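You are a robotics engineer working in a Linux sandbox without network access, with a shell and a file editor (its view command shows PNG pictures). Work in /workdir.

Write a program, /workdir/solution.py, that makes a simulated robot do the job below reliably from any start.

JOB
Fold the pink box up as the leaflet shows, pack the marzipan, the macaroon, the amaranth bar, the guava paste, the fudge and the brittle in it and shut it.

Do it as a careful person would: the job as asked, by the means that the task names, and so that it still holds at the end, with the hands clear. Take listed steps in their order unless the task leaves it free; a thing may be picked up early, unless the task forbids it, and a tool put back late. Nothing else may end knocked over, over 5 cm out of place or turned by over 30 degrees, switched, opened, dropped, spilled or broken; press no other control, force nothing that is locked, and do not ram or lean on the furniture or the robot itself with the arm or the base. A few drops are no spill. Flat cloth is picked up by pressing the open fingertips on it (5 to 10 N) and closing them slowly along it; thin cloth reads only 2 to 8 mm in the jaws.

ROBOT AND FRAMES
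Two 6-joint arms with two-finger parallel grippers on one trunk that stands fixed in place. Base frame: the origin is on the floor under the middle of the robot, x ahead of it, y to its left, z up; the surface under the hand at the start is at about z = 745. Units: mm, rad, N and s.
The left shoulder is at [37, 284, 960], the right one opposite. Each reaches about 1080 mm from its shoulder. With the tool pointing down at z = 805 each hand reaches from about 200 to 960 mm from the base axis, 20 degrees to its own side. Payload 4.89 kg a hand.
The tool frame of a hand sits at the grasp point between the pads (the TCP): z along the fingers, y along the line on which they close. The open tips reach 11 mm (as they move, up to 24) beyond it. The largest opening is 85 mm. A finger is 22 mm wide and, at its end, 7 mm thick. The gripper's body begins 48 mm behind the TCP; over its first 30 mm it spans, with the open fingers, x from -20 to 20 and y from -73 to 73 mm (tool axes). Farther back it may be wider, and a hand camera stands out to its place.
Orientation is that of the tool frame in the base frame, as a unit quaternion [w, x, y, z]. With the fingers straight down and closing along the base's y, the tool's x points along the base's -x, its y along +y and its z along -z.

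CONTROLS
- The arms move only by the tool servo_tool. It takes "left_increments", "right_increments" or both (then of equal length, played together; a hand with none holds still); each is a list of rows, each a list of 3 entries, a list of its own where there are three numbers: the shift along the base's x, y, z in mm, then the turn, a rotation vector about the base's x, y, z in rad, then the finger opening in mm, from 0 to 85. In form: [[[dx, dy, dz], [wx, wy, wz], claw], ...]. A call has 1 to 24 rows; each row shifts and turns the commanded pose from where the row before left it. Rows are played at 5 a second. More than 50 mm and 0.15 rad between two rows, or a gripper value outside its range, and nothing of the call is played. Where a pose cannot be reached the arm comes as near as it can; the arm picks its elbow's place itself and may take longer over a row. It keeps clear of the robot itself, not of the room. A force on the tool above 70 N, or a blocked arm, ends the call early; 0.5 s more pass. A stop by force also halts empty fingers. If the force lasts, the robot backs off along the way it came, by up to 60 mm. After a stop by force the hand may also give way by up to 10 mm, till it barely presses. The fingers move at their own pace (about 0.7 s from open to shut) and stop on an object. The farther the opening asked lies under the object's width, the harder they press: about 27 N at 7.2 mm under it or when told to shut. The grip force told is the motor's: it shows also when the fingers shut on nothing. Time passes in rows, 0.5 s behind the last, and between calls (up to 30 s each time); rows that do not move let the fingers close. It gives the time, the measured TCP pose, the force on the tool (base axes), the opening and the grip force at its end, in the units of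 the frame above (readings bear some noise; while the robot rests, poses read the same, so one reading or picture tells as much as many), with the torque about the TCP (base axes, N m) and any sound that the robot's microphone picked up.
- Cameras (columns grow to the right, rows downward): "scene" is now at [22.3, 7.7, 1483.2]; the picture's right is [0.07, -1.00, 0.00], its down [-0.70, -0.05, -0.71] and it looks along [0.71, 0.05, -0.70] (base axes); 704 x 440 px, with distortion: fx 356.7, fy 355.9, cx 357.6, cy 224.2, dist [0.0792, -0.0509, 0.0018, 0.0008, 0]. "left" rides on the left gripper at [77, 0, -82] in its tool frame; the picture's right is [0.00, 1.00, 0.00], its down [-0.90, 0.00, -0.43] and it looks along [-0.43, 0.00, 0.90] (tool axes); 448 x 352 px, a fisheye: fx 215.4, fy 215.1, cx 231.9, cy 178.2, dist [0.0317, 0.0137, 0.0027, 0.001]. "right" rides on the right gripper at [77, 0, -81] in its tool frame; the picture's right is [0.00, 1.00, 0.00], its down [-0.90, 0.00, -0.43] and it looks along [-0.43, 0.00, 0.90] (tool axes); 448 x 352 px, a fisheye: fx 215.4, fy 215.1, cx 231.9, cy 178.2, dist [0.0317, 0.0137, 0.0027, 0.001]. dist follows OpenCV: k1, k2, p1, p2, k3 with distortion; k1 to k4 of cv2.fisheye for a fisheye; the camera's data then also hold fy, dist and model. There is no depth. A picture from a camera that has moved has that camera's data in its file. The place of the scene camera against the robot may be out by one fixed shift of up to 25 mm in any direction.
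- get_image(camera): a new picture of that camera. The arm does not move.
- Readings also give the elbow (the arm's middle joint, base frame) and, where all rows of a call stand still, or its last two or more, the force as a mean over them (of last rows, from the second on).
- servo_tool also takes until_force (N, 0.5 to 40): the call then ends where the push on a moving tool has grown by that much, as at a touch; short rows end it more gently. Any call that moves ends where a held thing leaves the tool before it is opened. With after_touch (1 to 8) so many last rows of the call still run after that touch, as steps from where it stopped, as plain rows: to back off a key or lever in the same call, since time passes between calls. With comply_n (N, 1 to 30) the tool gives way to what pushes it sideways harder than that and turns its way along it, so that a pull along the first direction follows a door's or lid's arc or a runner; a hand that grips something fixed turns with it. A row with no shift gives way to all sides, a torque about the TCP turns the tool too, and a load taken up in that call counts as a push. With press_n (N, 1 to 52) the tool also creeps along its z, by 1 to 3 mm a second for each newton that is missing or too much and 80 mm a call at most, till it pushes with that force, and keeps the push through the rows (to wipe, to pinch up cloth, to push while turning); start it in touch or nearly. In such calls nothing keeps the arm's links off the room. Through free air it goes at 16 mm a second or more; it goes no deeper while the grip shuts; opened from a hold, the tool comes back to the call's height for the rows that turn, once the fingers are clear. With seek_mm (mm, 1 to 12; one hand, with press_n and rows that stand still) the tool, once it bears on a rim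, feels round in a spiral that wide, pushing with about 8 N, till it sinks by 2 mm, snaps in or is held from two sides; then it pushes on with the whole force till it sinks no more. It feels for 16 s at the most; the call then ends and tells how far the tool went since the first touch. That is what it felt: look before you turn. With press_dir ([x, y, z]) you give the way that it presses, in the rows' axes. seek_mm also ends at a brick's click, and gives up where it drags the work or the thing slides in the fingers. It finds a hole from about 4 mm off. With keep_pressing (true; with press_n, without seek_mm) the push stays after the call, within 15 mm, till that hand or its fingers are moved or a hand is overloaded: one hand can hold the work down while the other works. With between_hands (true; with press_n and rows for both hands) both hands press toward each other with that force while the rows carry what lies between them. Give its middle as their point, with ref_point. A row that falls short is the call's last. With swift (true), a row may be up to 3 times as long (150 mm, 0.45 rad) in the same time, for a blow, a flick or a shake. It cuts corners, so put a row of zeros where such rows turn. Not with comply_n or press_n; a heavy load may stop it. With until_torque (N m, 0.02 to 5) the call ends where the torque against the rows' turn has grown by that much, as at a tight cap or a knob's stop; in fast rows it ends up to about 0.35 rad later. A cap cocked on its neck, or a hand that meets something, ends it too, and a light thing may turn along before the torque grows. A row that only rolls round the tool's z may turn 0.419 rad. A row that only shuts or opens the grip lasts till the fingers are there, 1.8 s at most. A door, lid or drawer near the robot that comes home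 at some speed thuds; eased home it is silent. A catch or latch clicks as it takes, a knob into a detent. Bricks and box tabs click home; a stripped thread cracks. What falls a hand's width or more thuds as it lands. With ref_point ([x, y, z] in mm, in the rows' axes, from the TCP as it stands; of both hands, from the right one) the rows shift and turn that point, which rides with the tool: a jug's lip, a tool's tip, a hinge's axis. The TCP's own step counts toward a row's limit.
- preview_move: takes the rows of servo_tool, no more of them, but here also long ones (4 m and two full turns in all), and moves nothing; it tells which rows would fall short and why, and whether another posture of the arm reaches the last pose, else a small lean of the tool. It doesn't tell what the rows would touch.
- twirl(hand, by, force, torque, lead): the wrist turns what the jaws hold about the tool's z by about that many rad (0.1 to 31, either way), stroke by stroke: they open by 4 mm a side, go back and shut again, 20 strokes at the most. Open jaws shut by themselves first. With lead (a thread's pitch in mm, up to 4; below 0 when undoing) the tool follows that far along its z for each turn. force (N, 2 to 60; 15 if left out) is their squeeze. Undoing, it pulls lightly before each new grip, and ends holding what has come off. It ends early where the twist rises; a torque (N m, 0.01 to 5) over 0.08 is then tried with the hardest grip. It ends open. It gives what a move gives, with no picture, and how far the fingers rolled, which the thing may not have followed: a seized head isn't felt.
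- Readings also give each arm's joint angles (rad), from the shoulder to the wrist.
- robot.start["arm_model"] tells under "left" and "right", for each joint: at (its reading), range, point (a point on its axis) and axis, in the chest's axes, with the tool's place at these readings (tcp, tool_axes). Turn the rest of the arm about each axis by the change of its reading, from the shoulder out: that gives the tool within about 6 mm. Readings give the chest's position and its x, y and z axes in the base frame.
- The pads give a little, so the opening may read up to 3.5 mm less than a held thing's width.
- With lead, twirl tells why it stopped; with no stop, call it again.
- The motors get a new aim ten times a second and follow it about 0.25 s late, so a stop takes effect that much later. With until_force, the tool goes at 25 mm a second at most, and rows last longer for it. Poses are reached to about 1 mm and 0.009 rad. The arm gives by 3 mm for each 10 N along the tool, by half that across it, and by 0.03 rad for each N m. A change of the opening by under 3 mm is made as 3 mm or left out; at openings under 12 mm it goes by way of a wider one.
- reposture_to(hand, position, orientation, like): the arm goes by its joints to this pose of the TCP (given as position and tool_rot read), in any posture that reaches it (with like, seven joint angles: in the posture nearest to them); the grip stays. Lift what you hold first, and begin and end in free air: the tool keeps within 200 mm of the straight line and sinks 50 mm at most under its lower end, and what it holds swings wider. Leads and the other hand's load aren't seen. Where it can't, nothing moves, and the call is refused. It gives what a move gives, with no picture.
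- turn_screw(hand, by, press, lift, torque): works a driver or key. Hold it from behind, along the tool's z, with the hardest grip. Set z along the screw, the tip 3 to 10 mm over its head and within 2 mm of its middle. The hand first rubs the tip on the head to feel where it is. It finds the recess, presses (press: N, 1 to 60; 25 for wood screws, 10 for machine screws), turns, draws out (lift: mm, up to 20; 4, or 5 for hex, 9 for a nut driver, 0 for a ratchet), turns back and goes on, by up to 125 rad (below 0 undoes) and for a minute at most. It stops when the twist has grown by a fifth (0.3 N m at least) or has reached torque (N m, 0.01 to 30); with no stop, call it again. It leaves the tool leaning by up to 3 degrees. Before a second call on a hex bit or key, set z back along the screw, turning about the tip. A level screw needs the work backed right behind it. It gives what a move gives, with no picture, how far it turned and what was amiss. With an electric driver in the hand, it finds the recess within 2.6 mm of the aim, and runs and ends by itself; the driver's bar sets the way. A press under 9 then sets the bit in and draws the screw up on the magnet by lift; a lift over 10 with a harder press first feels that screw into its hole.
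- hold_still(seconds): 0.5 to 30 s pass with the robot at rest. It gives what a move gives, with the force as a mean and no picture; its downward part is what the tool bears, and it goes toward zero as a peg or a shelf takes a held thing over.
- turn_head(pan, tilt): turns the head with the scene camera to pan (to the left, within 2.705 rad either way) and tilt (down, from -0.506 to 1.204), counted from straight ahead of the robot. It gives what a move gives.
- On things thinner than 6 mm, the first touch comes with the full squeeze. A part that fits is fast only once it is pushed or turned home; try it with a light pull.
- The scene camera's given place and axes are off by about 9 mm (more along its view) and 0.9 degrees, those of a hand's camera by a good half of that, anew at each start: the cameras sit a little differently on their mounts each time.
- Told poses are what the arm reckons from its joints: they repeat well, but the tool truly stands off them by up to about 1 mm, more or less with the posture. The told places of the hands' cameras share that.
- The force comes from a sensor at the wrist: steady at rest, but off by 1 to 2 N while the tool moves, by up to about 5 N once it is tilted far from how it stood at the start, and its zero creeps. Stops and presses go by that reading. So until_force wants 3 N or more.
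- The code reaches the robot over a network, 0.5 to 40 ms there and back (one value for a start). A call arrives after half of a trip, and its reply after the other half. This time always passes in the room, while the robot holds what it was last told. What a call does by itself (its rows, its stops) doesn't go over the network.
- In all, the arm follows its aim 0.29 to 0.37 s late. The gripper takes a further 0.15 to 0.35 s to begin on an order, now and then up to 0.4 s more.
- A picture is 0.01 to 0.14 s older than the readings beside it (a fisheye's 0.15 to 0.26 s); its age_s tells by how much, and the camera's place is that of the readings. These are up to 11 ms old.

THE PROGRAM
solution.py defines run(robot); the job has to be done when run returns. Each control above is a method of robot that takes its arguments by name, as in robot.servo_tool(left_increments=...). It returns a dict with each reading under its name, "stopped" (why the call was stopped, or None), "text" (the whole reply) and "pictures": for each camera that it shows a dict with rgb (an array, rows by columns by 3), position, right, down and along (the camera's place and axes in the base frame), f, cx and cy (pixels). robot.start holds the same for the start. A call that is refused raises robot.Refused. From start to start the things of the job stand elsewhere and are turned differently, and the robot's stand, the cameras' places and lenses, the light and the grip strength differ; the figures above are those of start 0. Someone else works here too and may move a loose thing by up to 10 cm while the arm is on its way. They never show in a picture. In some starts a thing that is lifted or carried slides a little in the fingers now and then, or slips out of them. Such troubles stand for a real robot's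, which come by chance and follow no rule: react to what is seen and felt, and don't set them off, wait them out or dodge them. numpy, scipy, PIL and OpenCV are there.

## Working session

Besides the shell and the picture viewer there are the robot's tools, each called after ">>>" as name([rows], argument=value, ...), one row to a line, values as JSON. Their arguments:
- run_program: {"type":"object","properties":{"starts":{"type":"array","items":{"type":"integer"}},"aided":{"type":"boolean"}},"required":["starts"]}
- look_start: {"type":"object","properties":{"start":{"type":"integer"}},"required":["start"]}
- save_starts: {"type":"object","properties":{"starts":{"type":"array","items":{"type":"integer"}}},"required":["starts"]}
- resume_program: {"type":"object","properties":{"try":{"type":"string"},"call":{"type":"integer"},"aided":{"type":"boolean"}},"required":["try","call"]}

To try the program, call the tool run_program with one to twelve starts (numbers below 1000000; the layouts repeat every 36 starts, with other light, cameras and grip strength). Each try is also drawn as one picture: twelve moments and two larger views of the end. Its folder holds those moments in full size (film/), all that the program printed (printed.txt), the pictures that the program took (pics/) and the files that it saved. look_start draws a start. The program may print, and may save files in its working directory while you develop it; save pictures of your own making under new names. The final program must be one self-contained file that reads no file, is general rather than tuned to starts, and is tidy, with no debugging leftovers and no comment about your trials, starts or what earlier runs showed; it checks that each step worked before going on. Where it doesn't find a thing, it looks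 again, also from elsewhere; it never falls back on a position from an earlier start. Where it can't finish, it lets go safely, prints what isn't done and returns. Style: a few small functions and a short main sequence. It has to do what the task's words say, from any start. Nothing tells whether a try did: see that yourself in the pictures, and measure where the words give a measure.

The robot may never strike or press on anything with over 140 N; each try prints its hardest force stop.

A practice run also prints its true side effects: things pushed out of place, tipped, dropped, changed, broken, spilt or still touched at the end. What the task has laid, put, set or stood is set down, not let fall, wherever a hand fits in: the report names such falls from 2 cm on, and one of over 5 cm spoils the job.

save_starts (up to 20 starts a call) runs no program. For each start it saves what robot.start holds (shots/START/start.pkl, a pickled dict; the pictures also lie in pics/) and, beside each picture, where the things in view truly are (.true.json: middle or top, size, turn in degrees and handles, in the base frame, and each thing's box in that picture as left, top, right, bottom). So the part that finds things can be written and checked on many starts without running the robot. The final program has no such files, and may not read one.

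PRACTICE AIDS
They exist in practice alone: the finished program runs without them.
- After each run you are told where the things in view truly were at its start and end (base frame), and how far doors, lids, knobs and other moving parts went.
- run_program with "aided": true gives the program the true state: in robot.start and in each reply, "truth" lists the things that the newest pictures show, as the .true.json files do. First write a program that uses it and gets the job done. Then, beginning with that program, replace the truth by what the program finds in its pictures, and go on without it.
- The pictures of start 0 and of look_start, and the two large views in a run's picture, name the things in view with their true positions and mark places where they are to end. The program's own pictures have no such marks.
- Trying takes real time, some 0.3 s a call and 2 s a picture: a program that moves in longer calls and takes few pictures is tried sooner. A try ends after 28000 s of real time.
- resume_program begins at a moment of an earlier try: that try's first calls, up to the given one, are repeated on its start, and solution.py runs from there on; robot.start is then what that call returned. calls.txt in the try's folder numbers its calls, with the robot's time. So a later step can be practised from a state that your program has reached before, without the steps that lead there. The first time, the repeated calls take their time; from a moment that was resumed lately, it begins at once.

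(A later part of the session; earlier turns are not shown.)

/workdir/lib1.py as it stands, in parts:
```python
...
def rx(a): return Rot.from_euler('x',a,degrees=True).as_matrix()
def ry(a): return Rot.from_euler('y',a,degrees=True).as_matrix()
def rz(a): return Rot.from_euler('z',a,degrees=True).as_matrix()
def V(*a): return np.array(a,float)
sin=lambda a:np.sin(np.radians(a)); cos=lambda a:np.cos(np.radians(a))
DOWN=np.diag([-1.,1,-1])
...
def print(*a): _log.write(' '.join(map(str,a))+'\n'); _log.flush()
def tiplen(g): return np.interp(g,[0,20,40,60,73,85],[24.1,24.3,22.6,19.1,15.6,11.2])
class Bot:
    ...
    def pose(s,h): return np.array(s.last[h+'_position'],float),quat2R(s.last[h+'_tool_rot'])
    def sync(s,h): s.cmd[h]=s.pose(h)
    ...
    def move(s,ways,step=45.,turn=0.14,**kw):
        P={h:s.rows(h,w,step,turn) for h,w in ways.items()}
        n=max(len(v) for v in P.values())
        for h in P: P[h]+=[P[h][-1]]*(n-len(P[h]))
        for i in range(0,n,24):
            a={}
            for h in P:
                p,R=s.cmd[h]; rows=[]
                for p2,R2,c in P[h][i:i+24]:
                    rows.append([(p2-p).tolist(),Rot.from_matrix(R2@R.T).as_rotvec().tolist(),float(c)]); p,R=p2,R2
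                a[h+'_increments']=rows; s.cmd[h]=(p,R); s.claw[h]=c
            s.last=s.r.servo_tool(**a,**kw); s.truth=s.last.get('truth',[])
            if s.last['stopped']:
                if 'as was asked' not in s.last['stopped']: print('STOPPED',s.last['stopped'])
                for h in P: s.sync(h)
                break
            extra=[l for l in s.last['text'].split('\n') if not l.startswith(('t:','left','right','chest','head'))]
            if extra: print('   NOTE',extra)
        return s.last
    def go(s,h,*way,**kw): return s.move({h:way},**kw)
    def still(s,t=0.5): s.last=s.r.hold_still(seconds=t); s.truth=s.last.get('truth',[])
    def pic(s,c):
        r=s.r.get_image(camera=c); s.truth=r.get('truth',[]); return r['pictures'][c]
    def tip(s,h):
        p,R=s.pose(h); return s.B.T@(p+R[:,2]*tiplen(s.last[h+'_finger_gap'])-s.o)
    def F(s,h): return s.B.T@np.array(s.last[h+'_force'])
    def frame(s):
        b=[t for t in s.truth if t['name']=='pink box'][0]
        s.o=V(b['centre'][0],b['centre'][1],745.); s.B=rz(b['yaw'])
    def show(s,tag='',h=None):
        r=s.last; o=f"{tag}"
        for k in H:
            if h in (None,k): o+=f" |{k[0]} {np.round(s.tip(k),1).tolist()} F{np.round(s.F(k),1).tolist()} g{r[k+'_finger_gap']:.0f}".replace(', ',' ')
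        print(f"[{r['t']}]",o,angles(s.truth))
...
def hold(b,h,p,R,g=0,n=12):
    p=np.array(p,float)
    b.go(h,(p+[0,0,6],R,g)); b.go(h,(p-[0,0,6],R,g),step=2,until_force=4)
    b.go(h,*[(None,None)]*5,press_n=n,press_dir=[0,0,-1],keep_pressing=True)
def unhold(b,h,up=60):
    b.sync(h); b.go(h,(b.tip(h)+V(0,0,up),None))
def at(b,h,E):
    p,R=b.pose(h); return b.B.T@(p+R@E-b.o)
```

>>> run_program(starts=[0], aided=true)

```text
start 0: the program ran to its end; ended at 166 s after 54 calls; force stops 0; side effects: sweets box is still touched; picture: runs/015_start0/film.png
truly, at the start (base frame, mm): pink box middle [745.0, 204.0, 746.0], turned -7.0 degrees; marzipan middle [713.0, -93.0, 762.0], turned 10.0 degrees; pink box inside top [746.0, 206.0, 748.0], turned -7.0 degrees; macaroon middle [720.0, -164.0, 764.0], turned 3.0 degrees; amaranth bar middle [791.0, -85.0, 763.0], turned 12.0 degrees; guava paste middle [798.0, -157.0, 763.0], turned 10.0 degrees; fudge middle [868.0, -77.0, 763.0], turned 3.0 degrees; brittle middle [875.0, -149.0, 762.0], turned 12.0 degrees; pink box left side middle [630.0, 218.0, 746.0], turned to 0.0 degrees (shut 90.0, open 0.0); pink box left front ear middle [615.0, 96.0, 746.0], turned to -0.0 degrees (shut 90.0, open 0.0); pink box front wall middle [731.0, 83.0, 746.0], turned to -0.0 degrees (shut 90.0, open 0.0); pink box left back ear middle [644.0, 338.0, 746.0], turned to 0.0 degrees (shut 90.0, open 0.0); pink box wall top middle [728.0, 55.0, 746.0], turned to -0.0 degrees (shut 90.0, open 0.0); pink box inner wall middle [724.0, 27.0, 746.0], turned to 0.0 degrees (shut 90.0, open 0.0); pink box back wall middle [760.0, 325.0, 746.0], turned to -0.0 degrees (shut 90.0, open 0.0); pink box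 right side middle [861.0, 190.0, 746.0], turned to 0.0 degrees (shut 90.0, open 0.0)
truly, at the end (base frame, mm): pink box middle [729.0, 219.0, 746.0], turned -26.0 degrees; marzipan middle [713.0, -93.0, 762.0], turned 10.0 degrees; pink box inside top [730.0, 221.0, 748.0], turned -26.0 degrees; macaroon middle [720.0, -164.0, 764.0], turned 3.0 degrees; amaranth bar middle [791.0, -85.0, 763.0], turned 12.0 degrees; guava paste middle [798.0, -157.0, 763.0], turned 10.0 degrees; fudge middle [868.0, -77.0, 763.0], turned 3.0 degrees; brittle middle [875.0, -149.0, 762.0], turned 12.0 degrees; pink box right front ear middle [777.0, 59.0, 758.0], turned to -0.7 degrees (shut 90.0, open 0.0); pink box back wall middle [783.0, 328.0, 747.0], turned to 0.3 degrees (shut 90.0, open 0.0); pink box inner wall middle [650.0, 59.0, 747.0], turned to -1.6 degrees (shut 90.0, open 0.0); pink box left back ear middle [705.0, 339.0, 780.0], turned to 83.6 degrees (shut 90.0, open 0.0); pink box wall top middle [663.0, 84.0, 747.0], turned to 2.5 degrees (shut 90.0, open 0.0); pink box front wall middle [675.0, 110.0, 747.0], turned to 0.1 degrees (shut 90.0, open 0.0); pink box right back ear middle [862.0, 262.0, 783.0], turned to 80.9 degrees (shut 90.0, open 0.0); pink box left side middle [639.0, 264.0, 770.0], turned to 69.0 degrees (shut 90.0, open 0.0)
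truly, parts that move: pink box left side turns from 90 (shut) to 0 (open) degrees: 0 at the start, 0 to 142.5 on the way, 69 at the end; pink box left front ear turns from 90 (shut) to 0 (open) degrees: -0 at the start, -18.1 to 168.4 on the way, 92 at the end; pink box front wall turns from 90 (shut) to 0 (open) degrees: -0 at the start, -0 to 0.6 on the way, 0.1 at the end; pink box left back ear turns from 90 (shut) to 0 (open) degrees: 0 at the start, -18.1 to 159.8 on the way, 83.6 at the end; pink box wall top turns from 90 (shut) to 0 (open) degrees: -0 at the start, -0 to 2.5 on the way, 2.5 at the end; pink box inner wall turns from 90 (shut) to 0 (open) degrees: 0 at the start, -1.6 to 0 on the way, -1.6 at the end; pink box back wall turns from 90 (shut) to 0 (open) degrees: -0 at the start, -0 to 0.3 on the way, 0.3 at the end; pink box right side turns from 90 (shut) to 0 (open) degrees: 0 at the start, 0 to 141.3 on the way, 28.7 at the end
```

```bash
cd /workdir; ./L
```

```text
[8.5] hold |l [-0.4 120.1 150.6] F[0.0 -0.4 -0.6] g40 |r [-0.1 -9.4 8.9] F[-6.7 -2.5 35.5] g0 box 746 204 y-7 
[18.5] edge [-136.    30.7   -0.7] |l [-106.1 30.6 2.4] F[-13.5 2.5 2.4] g63 box 748 204 y-7 
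[21.2] lifted [-119.2   30.7   35.8] |l [-89.4 30.6 39.0] F[-12.7 3.2 4.9] g63 box 749 204 y-7 ls=47 
[-89.79892698  30.          -0.2989516 ]
[25.1] released |l [-126.8 29.5 3.9] F[-1.2 0.6 3.5] g31 box 749 204 y-7 ls=8 
[30.6] over |l [-41.5 28.6 25.8] F[-10.4 0.4 5.9] g32 box 750 203 y-7 lbe=-14 lfe=-14 ls=142 
[51.1] held |l [-41.1 28.7 25.4] F[-8.6 1.1 4.7] g31 box 751 203 y-7 lbe=-18 lfe=-18 ls=142 
[54.2] free |l [-92.2 28.7 85.4] F[-0.3 0.4 -0.9] g30 box 751 203 y-7 lbe=-7 lfe=-7 ls=85 
[63.2] edge [137.2  31.3   1. ] |l [107.4 31.2 4.1] F[14.0 1.4 0.2] g63 box 749 204 y-7 lfe=-7 ls=85 rs=2 
[65.9] lifted [120.   31.8  36.6] |l [90.1 31.6 39.5] F[9.6 0.5 2.9] g63 box 749 204 y-7 lfe=-7 ls=85 rs=49 
[91.1038813 30.        -0.4124899]
[69.7] released |l [129.4 29.4 3.4] F[1.7 0.8 4.0] g30 box 749 204 y-7 lfe=-7 ls=85 rs=7 
[75.2] over |l [44.0 28.7 26.7] F[9.3 -0.6 6.8] g32 box 749 204 y-7 lfe=-7 ls=85 rbe=-12 rfe=-12 rs=140 
[95.7] held |l [43.5 28.8 26.4] F[7.5 0.8 6.4] g32 box 749 204 y-7 lfe=-7 ls=85 rbe=-14 rfe=-14 rs=141 
[98.9] free |l [94.2 29.4 84.0] F[0.8 0.2 -0.8] g30 box 749 204 y-7 lfe=-7 ls=85 rbe=-1 rfe=-1 rs=84 
[106.5] ear over |l [-70.1 56.0 26.9] F[1.1 0.7 -0.6] g0 box 749 204 y-7 lbe=160 lfe=-7 ls=77 rfe=-1 rs=84 
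[109.0] ear free |l [-70.9 130.0 86.7] F[0.9 -0.1 -1.1] g0 box 749 204 y-7 lbe=84 lfe=-7 ls=77 rfe=-1 rs=84 
[116.4] ear over |l [62.7 55.3 26.8] F[-0.3 0.6 -0.5] g0 box 749 204 y-7 lbe=84 ls=77 rbe=156 rfe=-1 rs=79 
[118.9] ear free |l [63.6 130.5 87.4] F[0.3 0.4 -0.9] g0 box 749 204 y-7 lbe=84 ls=77 rbe=82 rfe=-1 rs=78 
[137.2] ear over |r [-70.4 -57.3 7.9] F[1.5 1.8 0.5] g0 box 752 205 y-6 lbe=84 lfe=168 ls=68 rbe=82 rs=78 
[139.7] ear free |r [-70.5 -131.7 66.9] F[0.9 1.8 -0.1] g0 box 752 205 y-6 lbe=84 lfe=92 ls=69 rbe=82 rs=78 
[147.1] ear over |r [62.7 -57.6 9.1] F[-0.5 0.3 3.5] g0 box 728 220 y-26 fw=1 lbe=84 ls=69 rbe=81 rs=8 
[149.6] ear free |r [63.7 -132.0 68.3] F[1.1 1.6 0.5] g0 box 728 219 y-26 fw=1 lbe=84 ls=69 rbe=81 rfe=-1 rs=29 
[149.6] ears |l [-1.0 48.6 6.5] F[-5.0 6.9 30.4] g0 |r [63.7 -132.0 68.3] F[1.1 1.6 0.5] g0 box 728 219 y-26 fw=1 lbe=84 ls=69 rbe=81 rfe=-1 rs=29 
[159.2] edge [-1.200e+00 -2.034e+02 -1.000e-01] |r [-1.1 -173.6 3.2] F[-5.9 -12.3 9.8] g63 box 729 219 y-26 lbe=84 ls=69 rbe=81 rfe=-1 
[163.1] lifted [  -0.4 -168.8   66.6] |r [-0.6 -138.9 69.7] F[0.1 0.6 -0.3] g60 box 729 219 y-26 iw=-2 lbe=84 ls=69 rbe=81 rfe=-1 wt=2 
[   0.         -101.89753922   -1.07069227]
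[166.0] released |r [0.7 -181.2 7.4] F[0.0 0.7 1.0] g60 box 729 219 y-26 iw=-2 lbe=84 ls=69 rbe=81 rfe=-1 wt=2 
[166.0] end |l [-0.2 48.2 6.4] F[-2.9 6.1 30.5] g0 |r [0.7 -181.2 7.4] F[0.0 0.7 1.0] g60 box 729 219 y-26 iw=-2 lbe=84 ls=69 rbe=81 rfe=-1 wt=2 
```

```bash
cd /workdir && for d in runs/*; do echo $d $(stat -c '%w' $d | cut -c12-19) $(stat -c '%y' $d/film.png | cut -c12-19) $(tail -1 $d/calls.txt); done; ls -l --time-style=full-iso runs/015_start0 runs/015_start0/pics runs/015_start0/film | cut -c24-; nproc; uptime
```

```text
runs/003_start3 15:18:36 00:00:00 26 22.1 s get_image
runs/004_start0 15:22:51 00:00:00 58 83.7 s get_image
runs/005_start0 15:28:42 00:00:00 62 116.0 s get_image
runs/006_start0 15:36:40 00:00:00 36 53.5 s servo_tool
runs/007_start0 15:41:52 00:00:00 23 36.8 s servo_tool
runs/008_start0 15:46:31 00:00:00 56 121.8 s hold_still
runs/009_start0 15:55:13 00:00:00 42 107.2 s hold_still
runs/010_start0 16:04:10 00:00:00 20 37.3 s servo_tool
runs/011_start0 16:10:48 00:00:00 36 65.9 s get_image
runs/012_start0 16:16:45 00:00:00 44 75.2 s get_image
runs/013_start0 16:22:57 00:00:00 84 268.8 s get_image
runs/014_start0 16:38:01 00:00:00 80 200.7 s get_image
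runs/015_start0 16:54:28 00:00:00 54 166.0 s get_image


t    1147 1970-01-01 00:00:00.000000000 +0000 calls.txt
t    4096 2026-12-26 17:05:30.889925439 +0000 film
t 1938241 1970-01-01 00:00:00.000000000 +0000 film.png
t    2944 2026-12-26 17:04:34.017927993 +0000 log.txt
t    4096 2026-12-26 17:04:33.992262892 +0000 pics
t       0 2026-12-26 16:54:29.732217672 +0000 printed.txt
t    8019 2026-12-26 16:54:28.969354680 +0000 solution.py



t 376626 1970-01-01 00:00:00.000000000 +0000 00_0s.png
t 345855 1970-01-01 00:00:00.000000000 +0000 01_11s.png
t 341739 1970-01-01 00:00:00.000000000 +0000 02_25s.png
t 338740 1970-01-01 00:00:00.000000000 +0000 03_51s.png
t 353632 1970-01-01 00:00:00.000000000 +0000 04_63s.png
t 348818 1970-01-01 00:00:00.000000000 +0000 05_75s.png
t 347293 1970-01-01 00:00:00.000000000 +0000 06_101s.png
t 348479 1970-01-01 00:00:00.000000000 +0000 07_116s.png
t 330293 1970-01-01 00:00:00.000000000 +0000 08_131s.png
t 346921 1970-01-01 00:00:00.000000000 +0000 09_147s.png
t 337302 1970-01-01 00:00:00.000000000 +0000 10_166s.png
t 361685 1970-01-01 00:00:00.000000000 +0000 11_166s.png



t    264 1970-01-01 00:00:00.000000000 +0000 000_left.json
t 265366 1970-01-01 00:00:00.000000000 +0000 000_left.png
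t    268 1970-01-01 00:00:00.000000000 +0000 000_right.json
t 282313 1970-01-01 00:00:00.000000000 +0000 000_right.png
t    271 1970-01-01 00:00:00.000000000 +0000 000_scene.json
t 510129 1970-01-01 00:00:00.000000000 +0000 000_scene.png
t    272 1970-01-01 00:00:00.000000000 +0000 073_left.json
t 239072 1970-01-01 00:00:00.000000000 +0000 073_left.png
t    275 1970-01-01 00:00:00.000000000 +0000 074_scene.json
t 497210 1970-01-01 00:00:00.000000000 +0000 074_scene.png
2
 17:05:47 up  2:12,  0 users,  load average: 0.00, 0.01, 0.00
```

View /workdir/runs/015_start0/film.png

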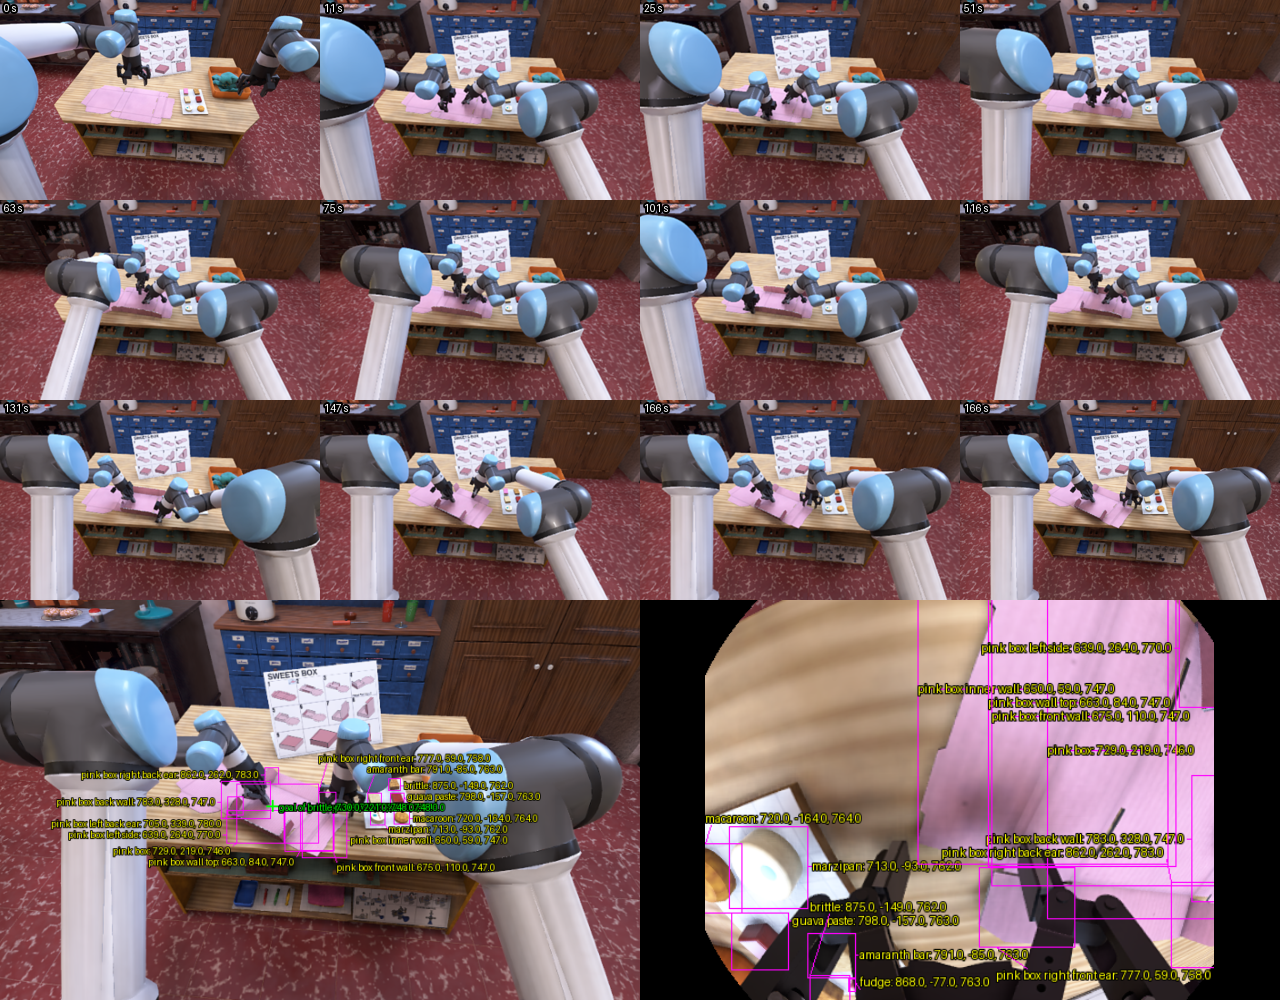

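```bash
cd /workdir && for d in runs/*; do a=$(stat -c '%Y' $d/solution.py); e=$(stat -c '%Y' $d/pics); l=$(stat -c '%Y' $d/log.txt 2>/dev/null || stat -c '%Y' $d/printed.txt); f=$(stat -c '%Y' $d/film); echo $d prog $((l-a)) pics $((e-a)) film $((f-a)) $(tail -1 $d/calls.txt) npics $(grep -c get_image $d/calls.txt) still $(grep -c hold_still $d/calls.txt) $(head -1 $d/calls.txt); done; stat -c '%n %w' runs/013_start0/pics/*.png runs/014_start0/pics/*.png | cut -c1-60; ps aux | head -20
```

```text
runs/003_start3 prog 45 pics 53 film 66 26 22.1 s get_image npics 13 still 0 1 1.3 s servo_tool
runs/004_start0 prog 155 pics 174 film 190 58 83.7 s get_image npics 4 still 13 1 2.4 s servo_tool
runs/005_start0 prog 321 pics 324 film 370 62 116.0 s get_image npics 4 still 5 1 4.0 s servo_tool
runs/006_start0 prog 169 pics 165 film 216 36 53.5 s servo_tool npics 2 still 0 1 4.0 s servo_tool
runs/007_start0 prog 109 pics 105 film 155 23 36.8 s servo_tool npics 1 still 0 1 4.0 s servo_tool
runs/008_start0 prog 372 pics 126 film 419 56 121.8 s hold_still npics 1 still 4 1 4.0 s servo_tool
runs/009_start0 prog 345 pics 112 film 403 42 107.2 s hold_still npics 1 still 4 1 4.0 s servo_tool
runs/010_start0 prog 123 pics 1 film 164 20 37.3 s servo_tool npics 0 still 0 1 4.0 s servo_tool
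runs/011_start0 prog 201 pics 201 film 248 36 65.9 s get_image npics 7 still 0 1 4.2 s servo_tool
runs/012_start0 prog 221 pics 221 film 265 44 75.2 s get_image npics 7 still 0 1 4.2 s servo_tool
runs/013_start0 prog 642 pics 642 film 681 84 268.8 s get_image npics 10 still 9 1 4.2 s servo_tool
runs/014_start0 prog 602 pics 602 film 668 80 200.7 s get_image npics 9 still 2 1 4.2 s servo_tool
runs/015_start0 prog 606 pics 605 film 662 54 166.0 s get_image npics 2 still 2 1 4.2 s servo_tool
runs/013_start0/pics/056_scene.png 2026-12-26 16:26:54.91402
runs/013_start0/pics/108_right.png 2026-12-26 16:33:36.78201
runs/013_start0/pics/109_left.png 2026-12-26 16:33:38.322011
runs/013_start0/pics/110_scene.png 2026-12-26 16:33:39.70601
runs/014_start0/pics/000_left.png 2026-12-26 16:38:02.713210
runs/014_start0/pics/000_right.png 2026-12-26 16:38:02.71285
runs/014_start0/pics/000_scene.png 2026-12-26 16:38:02.70999
runs/014_start0/pics/066_right.png 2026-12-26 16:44:45.69398
runs/014_start0/pics/067_left.png 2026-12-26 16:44:48.637981
runs/014_start0/pics/068_scene.png 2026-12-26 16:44:51.30598
runs/014_start0/pics/089_left.png 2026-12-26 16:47:09.785974
runs/014_start0/pics/094_left.png 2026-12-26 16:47:30.849973
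runs/014_start0/pics/098_left.png 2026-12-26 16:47:50.797973
runs/014_start0/pics/100_right.png 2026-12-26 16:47:58.36197
runs/014_start0/pics/101_left.png 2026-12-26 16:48:00.597972
runs/014_start0/pics/102_scene.png 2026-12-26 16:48:03.63397
USER       PID %CPU %MEM    VSZ   RSS TTY      STAT START   TIME COMMAND
root         1  0.4  0.3  65060 12716 ?        S<Ll 14:53   0:31 /process_api --firecracker-init --addr 0.0.0.0:2024 --max-ws-buffer-size 32768 --block-local-connections --log-vsock-port 5002 --control-vsock-port 5001 --listen-vsock-port 2024 --tcp-readiness-only --auth-required
root         2  0.0  0.0      0     0 ?        S    14:53   0:00 [kthreadd]
root         3  0.0  0.0      0     0 ?        S    14:53   0:00 [pool_workqueue_release]
root         4  0.0  0.0      0     0 ?        I<   14:53   0:00 [kworker/R-rcu_gp]
root         5  0.0  0.0      0     0 ?        I<   14:53   0:00 [kworker/R-sync_wq]
root         6  0.0  0.0      0     0 ?        I<   14:53   0:00 [kworker/R-kvfree_rcu_reclaim]
root         7  0.0  0.0      0     0 ?        I<   14:53   0:00 [kworker/R-slub_flushwq]
root         8  0.0  0.0      0     0 ?        I<   14:53   0:00 [kworker/R-netns]
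root        10  0.0  0.0      0     0 ?        I<   14:53   0:00 [kworker/0:0H-kblockd]
root        13  0.0  0.0      0     0 ?        I<   14:53   0:00 [kworker/R-mm_percpu_wq]
root        14  0.0  0.0      0     0 ?        S    14:53   0:00 [ksoftirqd/0]
root        15  0.0  0.0      0     0 ?        I    14:53   0:00 [rcu_preempt]
root        16  0.0  0.0      0     0 ?        S    14:53   0:00 [rcu_exp_par_gp_kthread_worker/0]
root        17  0.0  0.0      0     0 ?        S    14:53   0:00 [rcu_exp_gp_kthread_worker]
root        18  0.0  0.0      0     0 ?        S    14:53   0:00 [migration/0]
root        19  0.0  0.0      0     0 ?        I<   14:53   0:00 [kworker/R-vmap_drain]
root        20  0.0  0.0      0     0 ?        I<   14:53   0:00 [kworker/R-vmap_drain_helpers]
root        21  0.0  0.0      0     0 ?        S    14:53   0:00 [cpuhp/0]
root        22  0.0  0.0      0     0 ?        S    14:53   0:00 [cpuhp/1]
```

```bash
cd /workdir
python3 - <<'EOF'
s=open('lib1.py').read()
s=s.replace("""            extra=[l for l""","""            for h in P:
                p,R=s.pose(h); e=np.linalg.norm(p-s.cmd[h][0]); ea=Rot.from_matrix(R@s.cmd[h][1].T).magnitude()
                if i+24>=n and np.linalg.norm(s.last[h+'_force'])<2.5 and (e>1.6 or ea>0.02):
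                    print('   resync',h,(s.B.T@(p-s.cmd[h][0])).round(1),round(ea,3)); s.sync(h)
            extra=[l for l""")
s=s.replace("""def unhold(b,h,up=60):
    b.sync(h); b.go(h,(b.tip(h)+V(0,0,up),None))""","""def rel(b,h,d,g=None,**kw):
    p,R=b.cmd[h]; return b.go(h,(b.B.T@(p-b.o)+np.array(d,float),None,g,V(0,0,0)),**kw)
def unhold(b,h,up=80): rel(b,h,[0,0,up]); b.sync(h)
import os,re
VAR=int((re.findall(r'start(\\d+)',os.getcwd()) or [0])[-1])//36
print(os.getcwd(),VAR)""")
s=s.replace("b.go(h,(p+[0,0,6],R,g)); b.go(h,(p-[0,0,6],R,g),step=2,until_force=4)\n    b.go(h,*[(None,None)]*5,","b.go(h,(p+[0,0,6],R,g),(p-[0,0,n/3.2],R,g),step=20)\n    b.go(h,*[(None,None)]*3,")
open('lib1.py','w').write(s)
EOF
cat > steps.py <<'EOF'
W=[(None,None)]*2
UP=V(0,0,1); EX=V(1,0,0); EY=V(0,1,0)
def pad(g,s): return V(0,s*g/2,tiplen(g))
def pressing(b,h,way,n,d,step=2.0,**kw):
    return b.go(h,*way,step=step,press_n=n,press_dir=(b.B@np.array(d,float)).tolist(),**kw)
def lift_edge(b,h,hinge,d,r,R,g,E,n,top,spiral=1.0,rise=6.):
    """returns hinge corrected by touch"""
    p=hinge-d*(r+7)-UP*0.7
    b.go(h,(p+UP*60,R,g,E),(p+UP*6,R,g,E),(p,R,g,E),(p+d*5,R,g,E),(p+d*9,R,g,E))
    pressing(b,h,[(None,None)]*6,n,d); b.show('edge '+str(at(b,h,E).round(1)),h)
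    e=at(b,h,E); f=-b.F(h)@d
    hinge=hinge+d*((e-hinge)@d+r-0.12*f)
    p0=p+d*9
    angs=np.linspace(0,top,int(np.radians(top)*r/rise)+1)[1:]
    b.go(h,*[(p0+d*(r-(r-spiral*a/top)*cos(a))+UP*(r-spiral*a/top)*sin(a),R,g,E) for a in angs],step=10); b.show('lifted '+str(at(b,h,E).round(1)),h)
    rel(b,h,-d*22+UP*3); b.sync(h)
    return hinge
def side(b,s,Y=30,over=146,wait=20,n=16,rep=0):
    R=ry(5*s)@rz(-90)@DOWN; g=60; E=pad(g,s); d=-s*EX; hinge=V(s*91.5,Y,0)
    hinge=lift_edge(b,'left',hinge,d,47.8,R,g,E,n,48); print(hinge); b.show('released','left')
    way=[(hinge-d*(47.8*cos(a)+1.5*sin(a)-2.5)+UP*max(2,47.8*sin(a)-11),R,g,E) for a in np.arange(14,83,9.)]
    def P(a):
        g=np.interp(a,[88,120],[60,30]); return (hinge-d*(39*cos(a)+1.5*sin(a))+UP*(1.5+39*sin(a)-1.5*cos(a)),R,g,pad(g,s))
    b.go('left',(hinge-d*57+UP*25,R,g,E),(hinge-d*55+UP*2,R,g,E),*way,*[P(a) for a in np.linspace(88,over,8)],*W); b.show('over','left')
    for k in range(rep): b.go('left',P(over-15),P(over-30),P(over-45),P(over-30),P(over-15),P(over),*W)
    if wait: b.still(wait); b.show('held','left')
    b.go('left',*[P(a) for a in np.linspace(over,80,5)[1:]],(hinge-d*22+UP*40,R),(hinge-d*22+UP*75,R)); b.show('free','left')
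def ear(b,h,sx,sy,R,gap=17,r=40,z=24):
    k=1 if (R[:,1]@EX)*sx<0 else -1      # the finger nearer the middle
    c=V(sx*93.5,sy*93.2,z); g=55
    def P(a):
        e=sy*cos(a)*EY-sx*sin(a)*EX; m=sx*cos(a)*EX+sy*sin(a)*EY
        off=1.5+11*abs(m@R[:,0])+3.5*abs(m@R[:,1])
        return (c+e*r+m*off,R,g,V(0,k*(g/2+3.5),tiplen(g)))
    p=P(-25)
    def Q(g): return (V(sx*91.5,sy*(93.2-26),z),R,g,pad(g,-k))
    b.go(h,(p[0]+UP*50,*p[1:]),p,*[P(a) for a in np.linspace(-10,125,10)],Q(40),Q(30),Q(22),Q(gap),*W); b.show('ear over',h)
    q=Q(gap+8); b.go(h,q,q,(q[0]+UP*50,*q[1:])); b.show('ear free',h)
def chain(f1,f2,f3,r,off=1.5):
    """point on the inner wall's outer face, and its outward normal"""
    d=lambda a:V(0,-cos(a),sin(a)); n=lambda a:V(0,-sin(a),-cos(a))
    return V(0,-96.6,1.5)+d(f1)*50.2+d(f1+f2)*6.6+d(f1+f2+f3)*r+n(f1+f2+f3)*off
def front_up(b):
    R=rx(5)@DOWN; g=60; E=pad(g,-1); hinge=V(0,-96.6,0)
    hinge=lift_edge(b,'right',hinge,EY,103,R,g,E,12,45,spiral=2,rise=8); print(hinge); b.show('released','right')
    way=[(hinge-EY*(103*cos(a)+1.5*sin(a)-5)+UP*max(3,103*sin(a)-18),R,g,E) for a in np.arange(10,85,7.)]
    b.go('right',(hinge-EY*112+UP*55,R,g,E),(hinge-EY*112+UP*3,R,g,E),*way,*W); b.show('up','right')
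    b.go('right',*way[::-2][:4],(hinge-EY*112+UP*70,R,g,E)); b.show('back','right')
EOF
cat > exp.py <<'EOF'
def run(robot):
    b=Bot(robot); b.frame()
    RH=rx(35)@rz(90)@DOWN
    b.move({'left':[([-100,60,120],rz(-90)@DOWN,60)],'right':[([0,-150,200],RH,0),([0,-10,50],RH,0)]})
    hold(b,'right',[0,-10,9],RH,0,35); b.show('hold')
    kw=[dict(wait=5),dict(wait=0,rep=2),dict(wait=12)][VAR%3]
    side(b,-1,**kw); b.frame()
    side(b,1,**kw); b.frame()
    ear(b,'left',1,1,rz(-90)@DOWN); ear(b,'left',-1,1,rz(-90)@DOWN)
    RL=rx(-25)@rz(-90)@DOWN; RR=rx(22)@rz(90)@DOWN
    unhold(b,'right',100)
    b.move({'right':[([-60,-140,90],RR,55)],'left':[([0,60,90],RL,0)]})
    hold(b,'left',[0,45,8],RL,0,30); b.frame(); b.show('hold')
    ear(b,'right',-1,-1,RR); ear(b,'right',1,-1,RR)
    b.show('ears'); b.pic('right')
    front_up(b)
    b.pic('left'); b.show('end')
EOF
cat lib1.py steps.py exp.py > solution.py
```

```text
(no output)
```

>>> run_program(starts=[0,36,72], aided=true)

```text
start 0: the program ran to its end; ended at 95 s after 37 calls; force stops 0; side effects: sweets box is still touched; picture: runs/016_start0/film.png
truly, at the start (base frame, mm): pink box middle [745.0, 204.0, 746.0], turned -7.0 degrees; marzipan middle [713.0, -93.0, 762.0], turned 10.0 degrees; pink box inside top [746.0, 206.0, 748.0], turned -7.0 degrees; macaroon middle [720.0, -164.0, 764.0], turned 3.0 degrees; amaranth bar middle [791.0, -85.0, 763.0], turned 12.0 degrees; guava paste middle [798.0, -157.0, 763.0], turned 10.0 degrees; fudge middle [868.0, -77.0, 763.0], turned 3.0 degrees; brittle middle [875.0, -149.0, 762.0], turned 12.0 degrees; pink box left side middle [630.0, 218.0, 746.0], turned to 0.0 degrees (shut 90.0, open 0.0); pink box left front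 ear middle [615.0, 96.0, 746.0], turned to -0.0 degrees (shut 90.0, open 0.0); pink box front wall middle [731.0, 83.0, 746.0], turned to -0.0 degrees (shut 90.0, open 0.0); pink box left back ear middle [644.0, 338.0, 746.0], turned to 0.0 degrees (shut 90.0, open 0.0); pink box wall top middle [728.0, 55.0, 746.0], turned to -0.0 degrees (shut 90.0, open 0.0); pink box inner wall middle [724.0, 27.0, 746.0], turned to 0.0 degrees (shut 90.0, open 0.0); pink box back wall middle [760.0, 325.0, 746.0], turned to -0.0 degrees (shut 90.0, open 0.0); pink box right side middle [861.0, 190.0, 746.0], turned to 0.0 degrees (shut 90.0, open 0.0)
truly, at the end (base frame, mm): pink box middle [747.0, 206.0, 746.0], turned -8.0 degrees; marzipan middle [713.0, -93.0, 762.0], turned 10.0 degrees; pink box inside top [747.0, 208.0, 748.0], turned -8.0 degrees; macaroon middle [720.0, -164.0, 764.0], turned 3.0 degrees; amaranth bar middle [791.0, -85.0, 763.0], turned 12.0 degrees; guava paste middle [798.0, -157.0, 763.0], turned 10.0 degrees; fudge middle [868.0, -77.0, 763.0], turned 3.0 degrees; brittle middle [875.0, -149.0, 762.0], turned 12.0 degrees; pink box back wall middle [763.0, 327.0, 746.0], turned to 0.2 degrees (shut 90.0, open 0.0); pink box inner wall middle [724.0, 31.0, 760.0], turned to 1.7 degrees (shut 90.0, open 0.0); pink box right back ear middle [828.0, 293.0, 776.0], turned to 83.9 degrees (shut 90.0, open 0.0); pink box wall top middle [727.0, 58.0, 751.0], turned to 12.3 degrees (shut 90.0, open 0.0); pink box front wall middle [731.0, 85.0, 748.0], turned to 4.1 degrees (shut 90.0, open 0.0); pink box right side middle [842.0, 194.0, 771.0], turned to 79.2 degrees (shut 90.0, open 0.0); pink box right front ear middle [801.0, 101.0, 776.0], turned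 to 81.7 degrees (shut 90.0, open 0.0); pink box left side middle [631.0, 221.0, 747.0], turned to 0.1 degrees (shut 90.0, open 0.0)
truly, parts that move: pink box left side turns from 90 (shut) to 0 (open) degrees: 0 at the start, 0 to 0.1 on the way, 0.1 at the end; pink box left front ear turns from 90 (shut) to 0 (open) degrees: -0 at the start, -0 to -0 on the way, 0 at the end; pink box front wall turns from 90 (shut) to 0 (open) degrees: -0 at the start, -0 to 4.1 on the way, 4.1 at the end; pink box left back ear turns from 90 (shut) to 0 (open) degrees: 0 at the start, 0 to 0.2 on the way, 0.2 at the end; pink box wall top turns from 90 (shut) to 0 (open) degrees: -0 at the start, -0 to 12.3 on the way, 12.3 at the end; pink box inner wall turns from 90 (shut) to 0 (open) degrees: 0 at the start, -1.6 to 1.7 on the way, 1.7 at the end; pink box back wall turns from 90 (shut) to 0 (open) degrees: -0 at the start, -0 to 0.2 on the way, 0.2 at the end; pink box right side turns from 90 (shut) to 0 (open) degrees: 0 at the start, 0 to 135.7 on the way, 79.2 at the end

start 36: the program ran to its end; ended at 93 s after 39 calls; force stops 0; side effects: sweets box is still touched; picture: runs/016_start36/film.png
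truly, at the start (base frame, mm): pink box middle [745.0, 204.0, 746.0], turned -7.0 degrees; marzipan middle [713.0, -93.0, 762.0], turned 10.0 degrees; pink box inside top [746.0, 206.0, 748.0], turned -7.0 degrees; macaroon middle [720.0, -164.0, 764.0], turned 3.0 degrees; amaranth bar middle [791.0, -85.0, 763.0], turned 12.0 degrees; guava paste middle [798.0, -157.0, 763.0], turned 10.0 degrees; fudge middle [868.0, -77.0, 763.0], turned 3.0 degrees; brittle middle [875.0, -149.0, 762.0], turned 12.0 degrees; pink box left side middle [630.0, 218.0, 746.0], turned to 0.0 degrees (shut 90.0, open 0.0); sweets board middle [794.0, -121.0, 749.0], turned -84.0 degrees; pink box left front ear middle [615.0, 96.0, 746.0], turned to -0.0 degrees (shut 90.0, open 0.0); pink box left back ear middle [644.0, 338.0, 746.0], turned to 0.0 degrees (shut 90.0, open 0.0); pink box inner wall middle [724.0, 27.0, 746.0], turned to 0.0 degrees (shut 90.0, open 0.0); pink box front wall middle [731.0, 83.0, 746.0], turned to -0.0 degrees (shut 90.0, open 0.0); pink box wall top middle [728.0, 55.0, 746.0], turned to -0.0 degrees (shut 90.0, open 0.0); pink box back wall middle [760.0, 325.0, 746.0], turned to -0.0 degrees (shut 90.0, open 0.0)
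truly, at the end (base frame, mm): pink box middle [747.0, 205.0, 746.0], turned -7.0 degrees; marzipan middle [713.0, -93.0, 762.0], turned 10.0 degrees; pink box inside top [748.0, 207.0, 748.0], turned -7.0 degrees; macaroon middle [720.0, -164.0, 764.0], turned 3.0 degrees; amaranth bar middle [791.0, -85.0, 763.0], turned 12.0 degrees; guava paste middle [798.0, -157.0, 763.0], turned 10.0 degrees; fudge middle [868.0, -77.0, 763.0], turned 3.0 degrees; brittle middle [875.0, -149.0, 762.0], turned 12.0 degrees; pink box back wall middle [762.0, 326.0, 747.0], turned to 0.2 degrees (shut 90.0, open 0.0); pink box right back ear middle [829.0, 292.0, 777.0], turned to 84.7 degrees (shut 90.0, open 0.0); pink box inner wall middle [726.0, 28.0, 747.0], turned to -1.5 degrees (shut 90.0, open 0.0); pink box wall top middle [729.0, 56.0, 747.0], turned to 0.5 degrees (shut 90.0, open 0.0); pink box front wall middle [733.0, 84.0, 747.0], turned to 0.8 degrees (shut 90.0, open 0.0); pink box right side middle [844.0, 193.0, 771.0], turned to 76.0 degrees (shut 90.0, open 0.0); pink box right front ear middle [805.0, 101.0, 778.0], turned to 83.8 degrees (shut 90.0, open 0.0); pink box left side middle [632.0, 219.0, 747.0], turned to 0.1 degrees (shut 90.0, open 0.0)
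truly, parts that move: pink box left side turns from 90 (shut) to 0 (open) degrees: 0 at the start, 0 to 0.1 on the way, 0.1 at the end; pink box left front ear turns from 90 (shut) to 0 (open) degrees: -0 at the start, -0 to -0 on the way, 0 at the end; pink box left back ear turns from 90 (shut) to 0 (open) degrees: 0 at the start, 0 to 0.3 on the way, 0.3 at the end; pink box inner wall turns from 90 (shut) to 0 (open) degrees: 0 at the start, -1.6 to 0 on the way, -1.5 at the end; pink box front wall turns from 90 (shut) to 0 (open) degrees: -0 at the start, -0 to 1 on the way, 0.8 at the end; pink box wall top turns from 90 (shut) to 0 (open) degrees: -0 at the start, -0 to 0.5 on the way, 0.5 at the end; pink box back wall turns from 90 (shut) to 0 (open) degrees: -0 at the start, -0 to 0.2 on the way, 0.2 at the end; pink box right side turns from 90 (shut) to 0 (open) degrees: 0 at the start, 0 to 136.1 on the way, 76 at the end

start 72: the program ran to its end; ended at 111 s after 37 calls; force stops 0; side effects: sweets box is still touched; picture: runs/016_start72/film.png
truly, at the start (base frame, mm): pink box middle [745.0, 204.0, 746.0], turned -7.0 degrees; marzipan middle [713.0, -93.0, 762.0], turned 10.0 degrees; pink box inside top [746.0, 206.0, 748.0], turned -7.0 degrees; macaroon middle [720.0, -164.0, 764.0], turned 3.0 degrees; amaranth bar middle [791.0, -85.0, 763.0], turned 12.0 degrees; guava paste middle [798.0, -157.0, 763.0], turned 10.0 degrees; fudge middle [868.0, -77.0, 763.0], turned 3.0 degrees; brittle middle [875.0, -149.0, 762.0], turned 12.0 degrees; sweets board middle [794.0, -121.0, 749.0], turned -84.0 degrees; pink box left side middle [630.0, 218.0, 746.0], turned to 0.0 degrees (shut 90.0, open 0.0);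 pink box inner wall middle [724.0, 27.0, 746.0], turned to 0.0 degrees (shut 90.0, open 0.0); pink box left back ear middle [644.0, 338.0, 746.0], turned to 0.0 degrees (shut 90.0, open 0.0); pink box wall top middle [728.0, 55.0, 746.0], turned to -0.0 degrees (shut 90.0, open 0.0); pink box back wall middle [760.0, 325.0, 746.0], turned to -0.0 degrees (shut 90.0, open 0.0); pink box left front ear middle [615.0, 96.0, 746.0], turned to -0.0 degrees (shut 90.0, open 0.0); pink box front wall middle [731.0, 83.0, 746.0], turned to -0.0 degrees (shut 90.0, open 0.0)
truly, at the end (base frame, mm): pink box middle [750.0, 205.0, 746.0], turned -8.0 degrees; marzipan middle [713.0, -93.0, 762.0], turned 10.0 degrees; pink box inside top [750.0, 206.0, 748.0], turned -8.0 degrees; macaroon middle [720.0, -164.0, 764.0], turned 3.0 degrees; amaranth bar middle [791.0, -85.0, 763.0], turned 12.0 degrees; guava paste middle [798.0, -157.0, 763.0], turned 10.0 degrees; fudge middle [868.0, -77.0, 763.0], turned 3.0 degrees; brittle middle [875.0, -149.0, 762.0], turned 12.0 degrees; pink box back wall middle [767.0, 325.0, 746.0], turned to 0.2 degrees (shut 90.0, open 0.0); pink box left back ear middle [697.0, 310.0, 775.0], turned to 83.1 degrees (shut 90.0, open 0.0); pink box right back ear middle [830.0, 290.0, 776.0], turned to 84.3 degrees (shut 90.0, open 0.0); pink box inner wall middle [725.0, 28.0, 747.0], turned to -1.4 degrees (shut 90.0, open 0.0); pink box wall top middle [729.0, 56.0, 747.0], turned to 1.3 degrees (shut 90.0, open 0.0); pink box front wall middle [733.0, 84.0, 746.0], turned to -0.0 degrees (shut 90.0, open 0.0); pink box left side middle [656.0, 218.0, 771.0], turned to 82.2 degrees (shut 90.0, open 0.0); pink box right side middle [844.0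, 191.0, 771.0], turned to 80.8 degrees (shut 90.0, open 0.0)
truly, parts that move: pink box left side turns from 90 (shut) to 0 (open) degrees: 0 at the start, 0 to 138 on the way, 82.2 at the end; pink box inner wall turns from 90 (shut) to 0 (open) degrees: 0 at the start, -1.4 to 0 on the way, -1.4 at the end; pink box left back ear turns from 90 (shut) to 0 (open) degrees: 0 at the start, -7 to 160.5 on the way, 83.1 at the end; pink box wall top turns from 90 (shut) to 0 (open) degrees: -0 at the start, -0 to 1.4 on the way, 1.3 at the end; pink box back wall turns from 90 (shut) to 0 (open) degrees: -0 at the start, -0 to 0.2 on the way, 0.2 at the end; pink box left front ear turns from 90 (shut) to 0 (open) degrees: -0 at the start, -7.1 to 157.7 on the way, 86.9 at the end; pink box front wall turns from 90 (shut) to 0 (open) degrees: -0 at the start, -0 to 0.5 on the way, -0 at the end; pink box right side turns from 90 (shut) to 0 (open) degrees: 0 at the start, 0 to 135.6 on the way, 80.8 at the end
```

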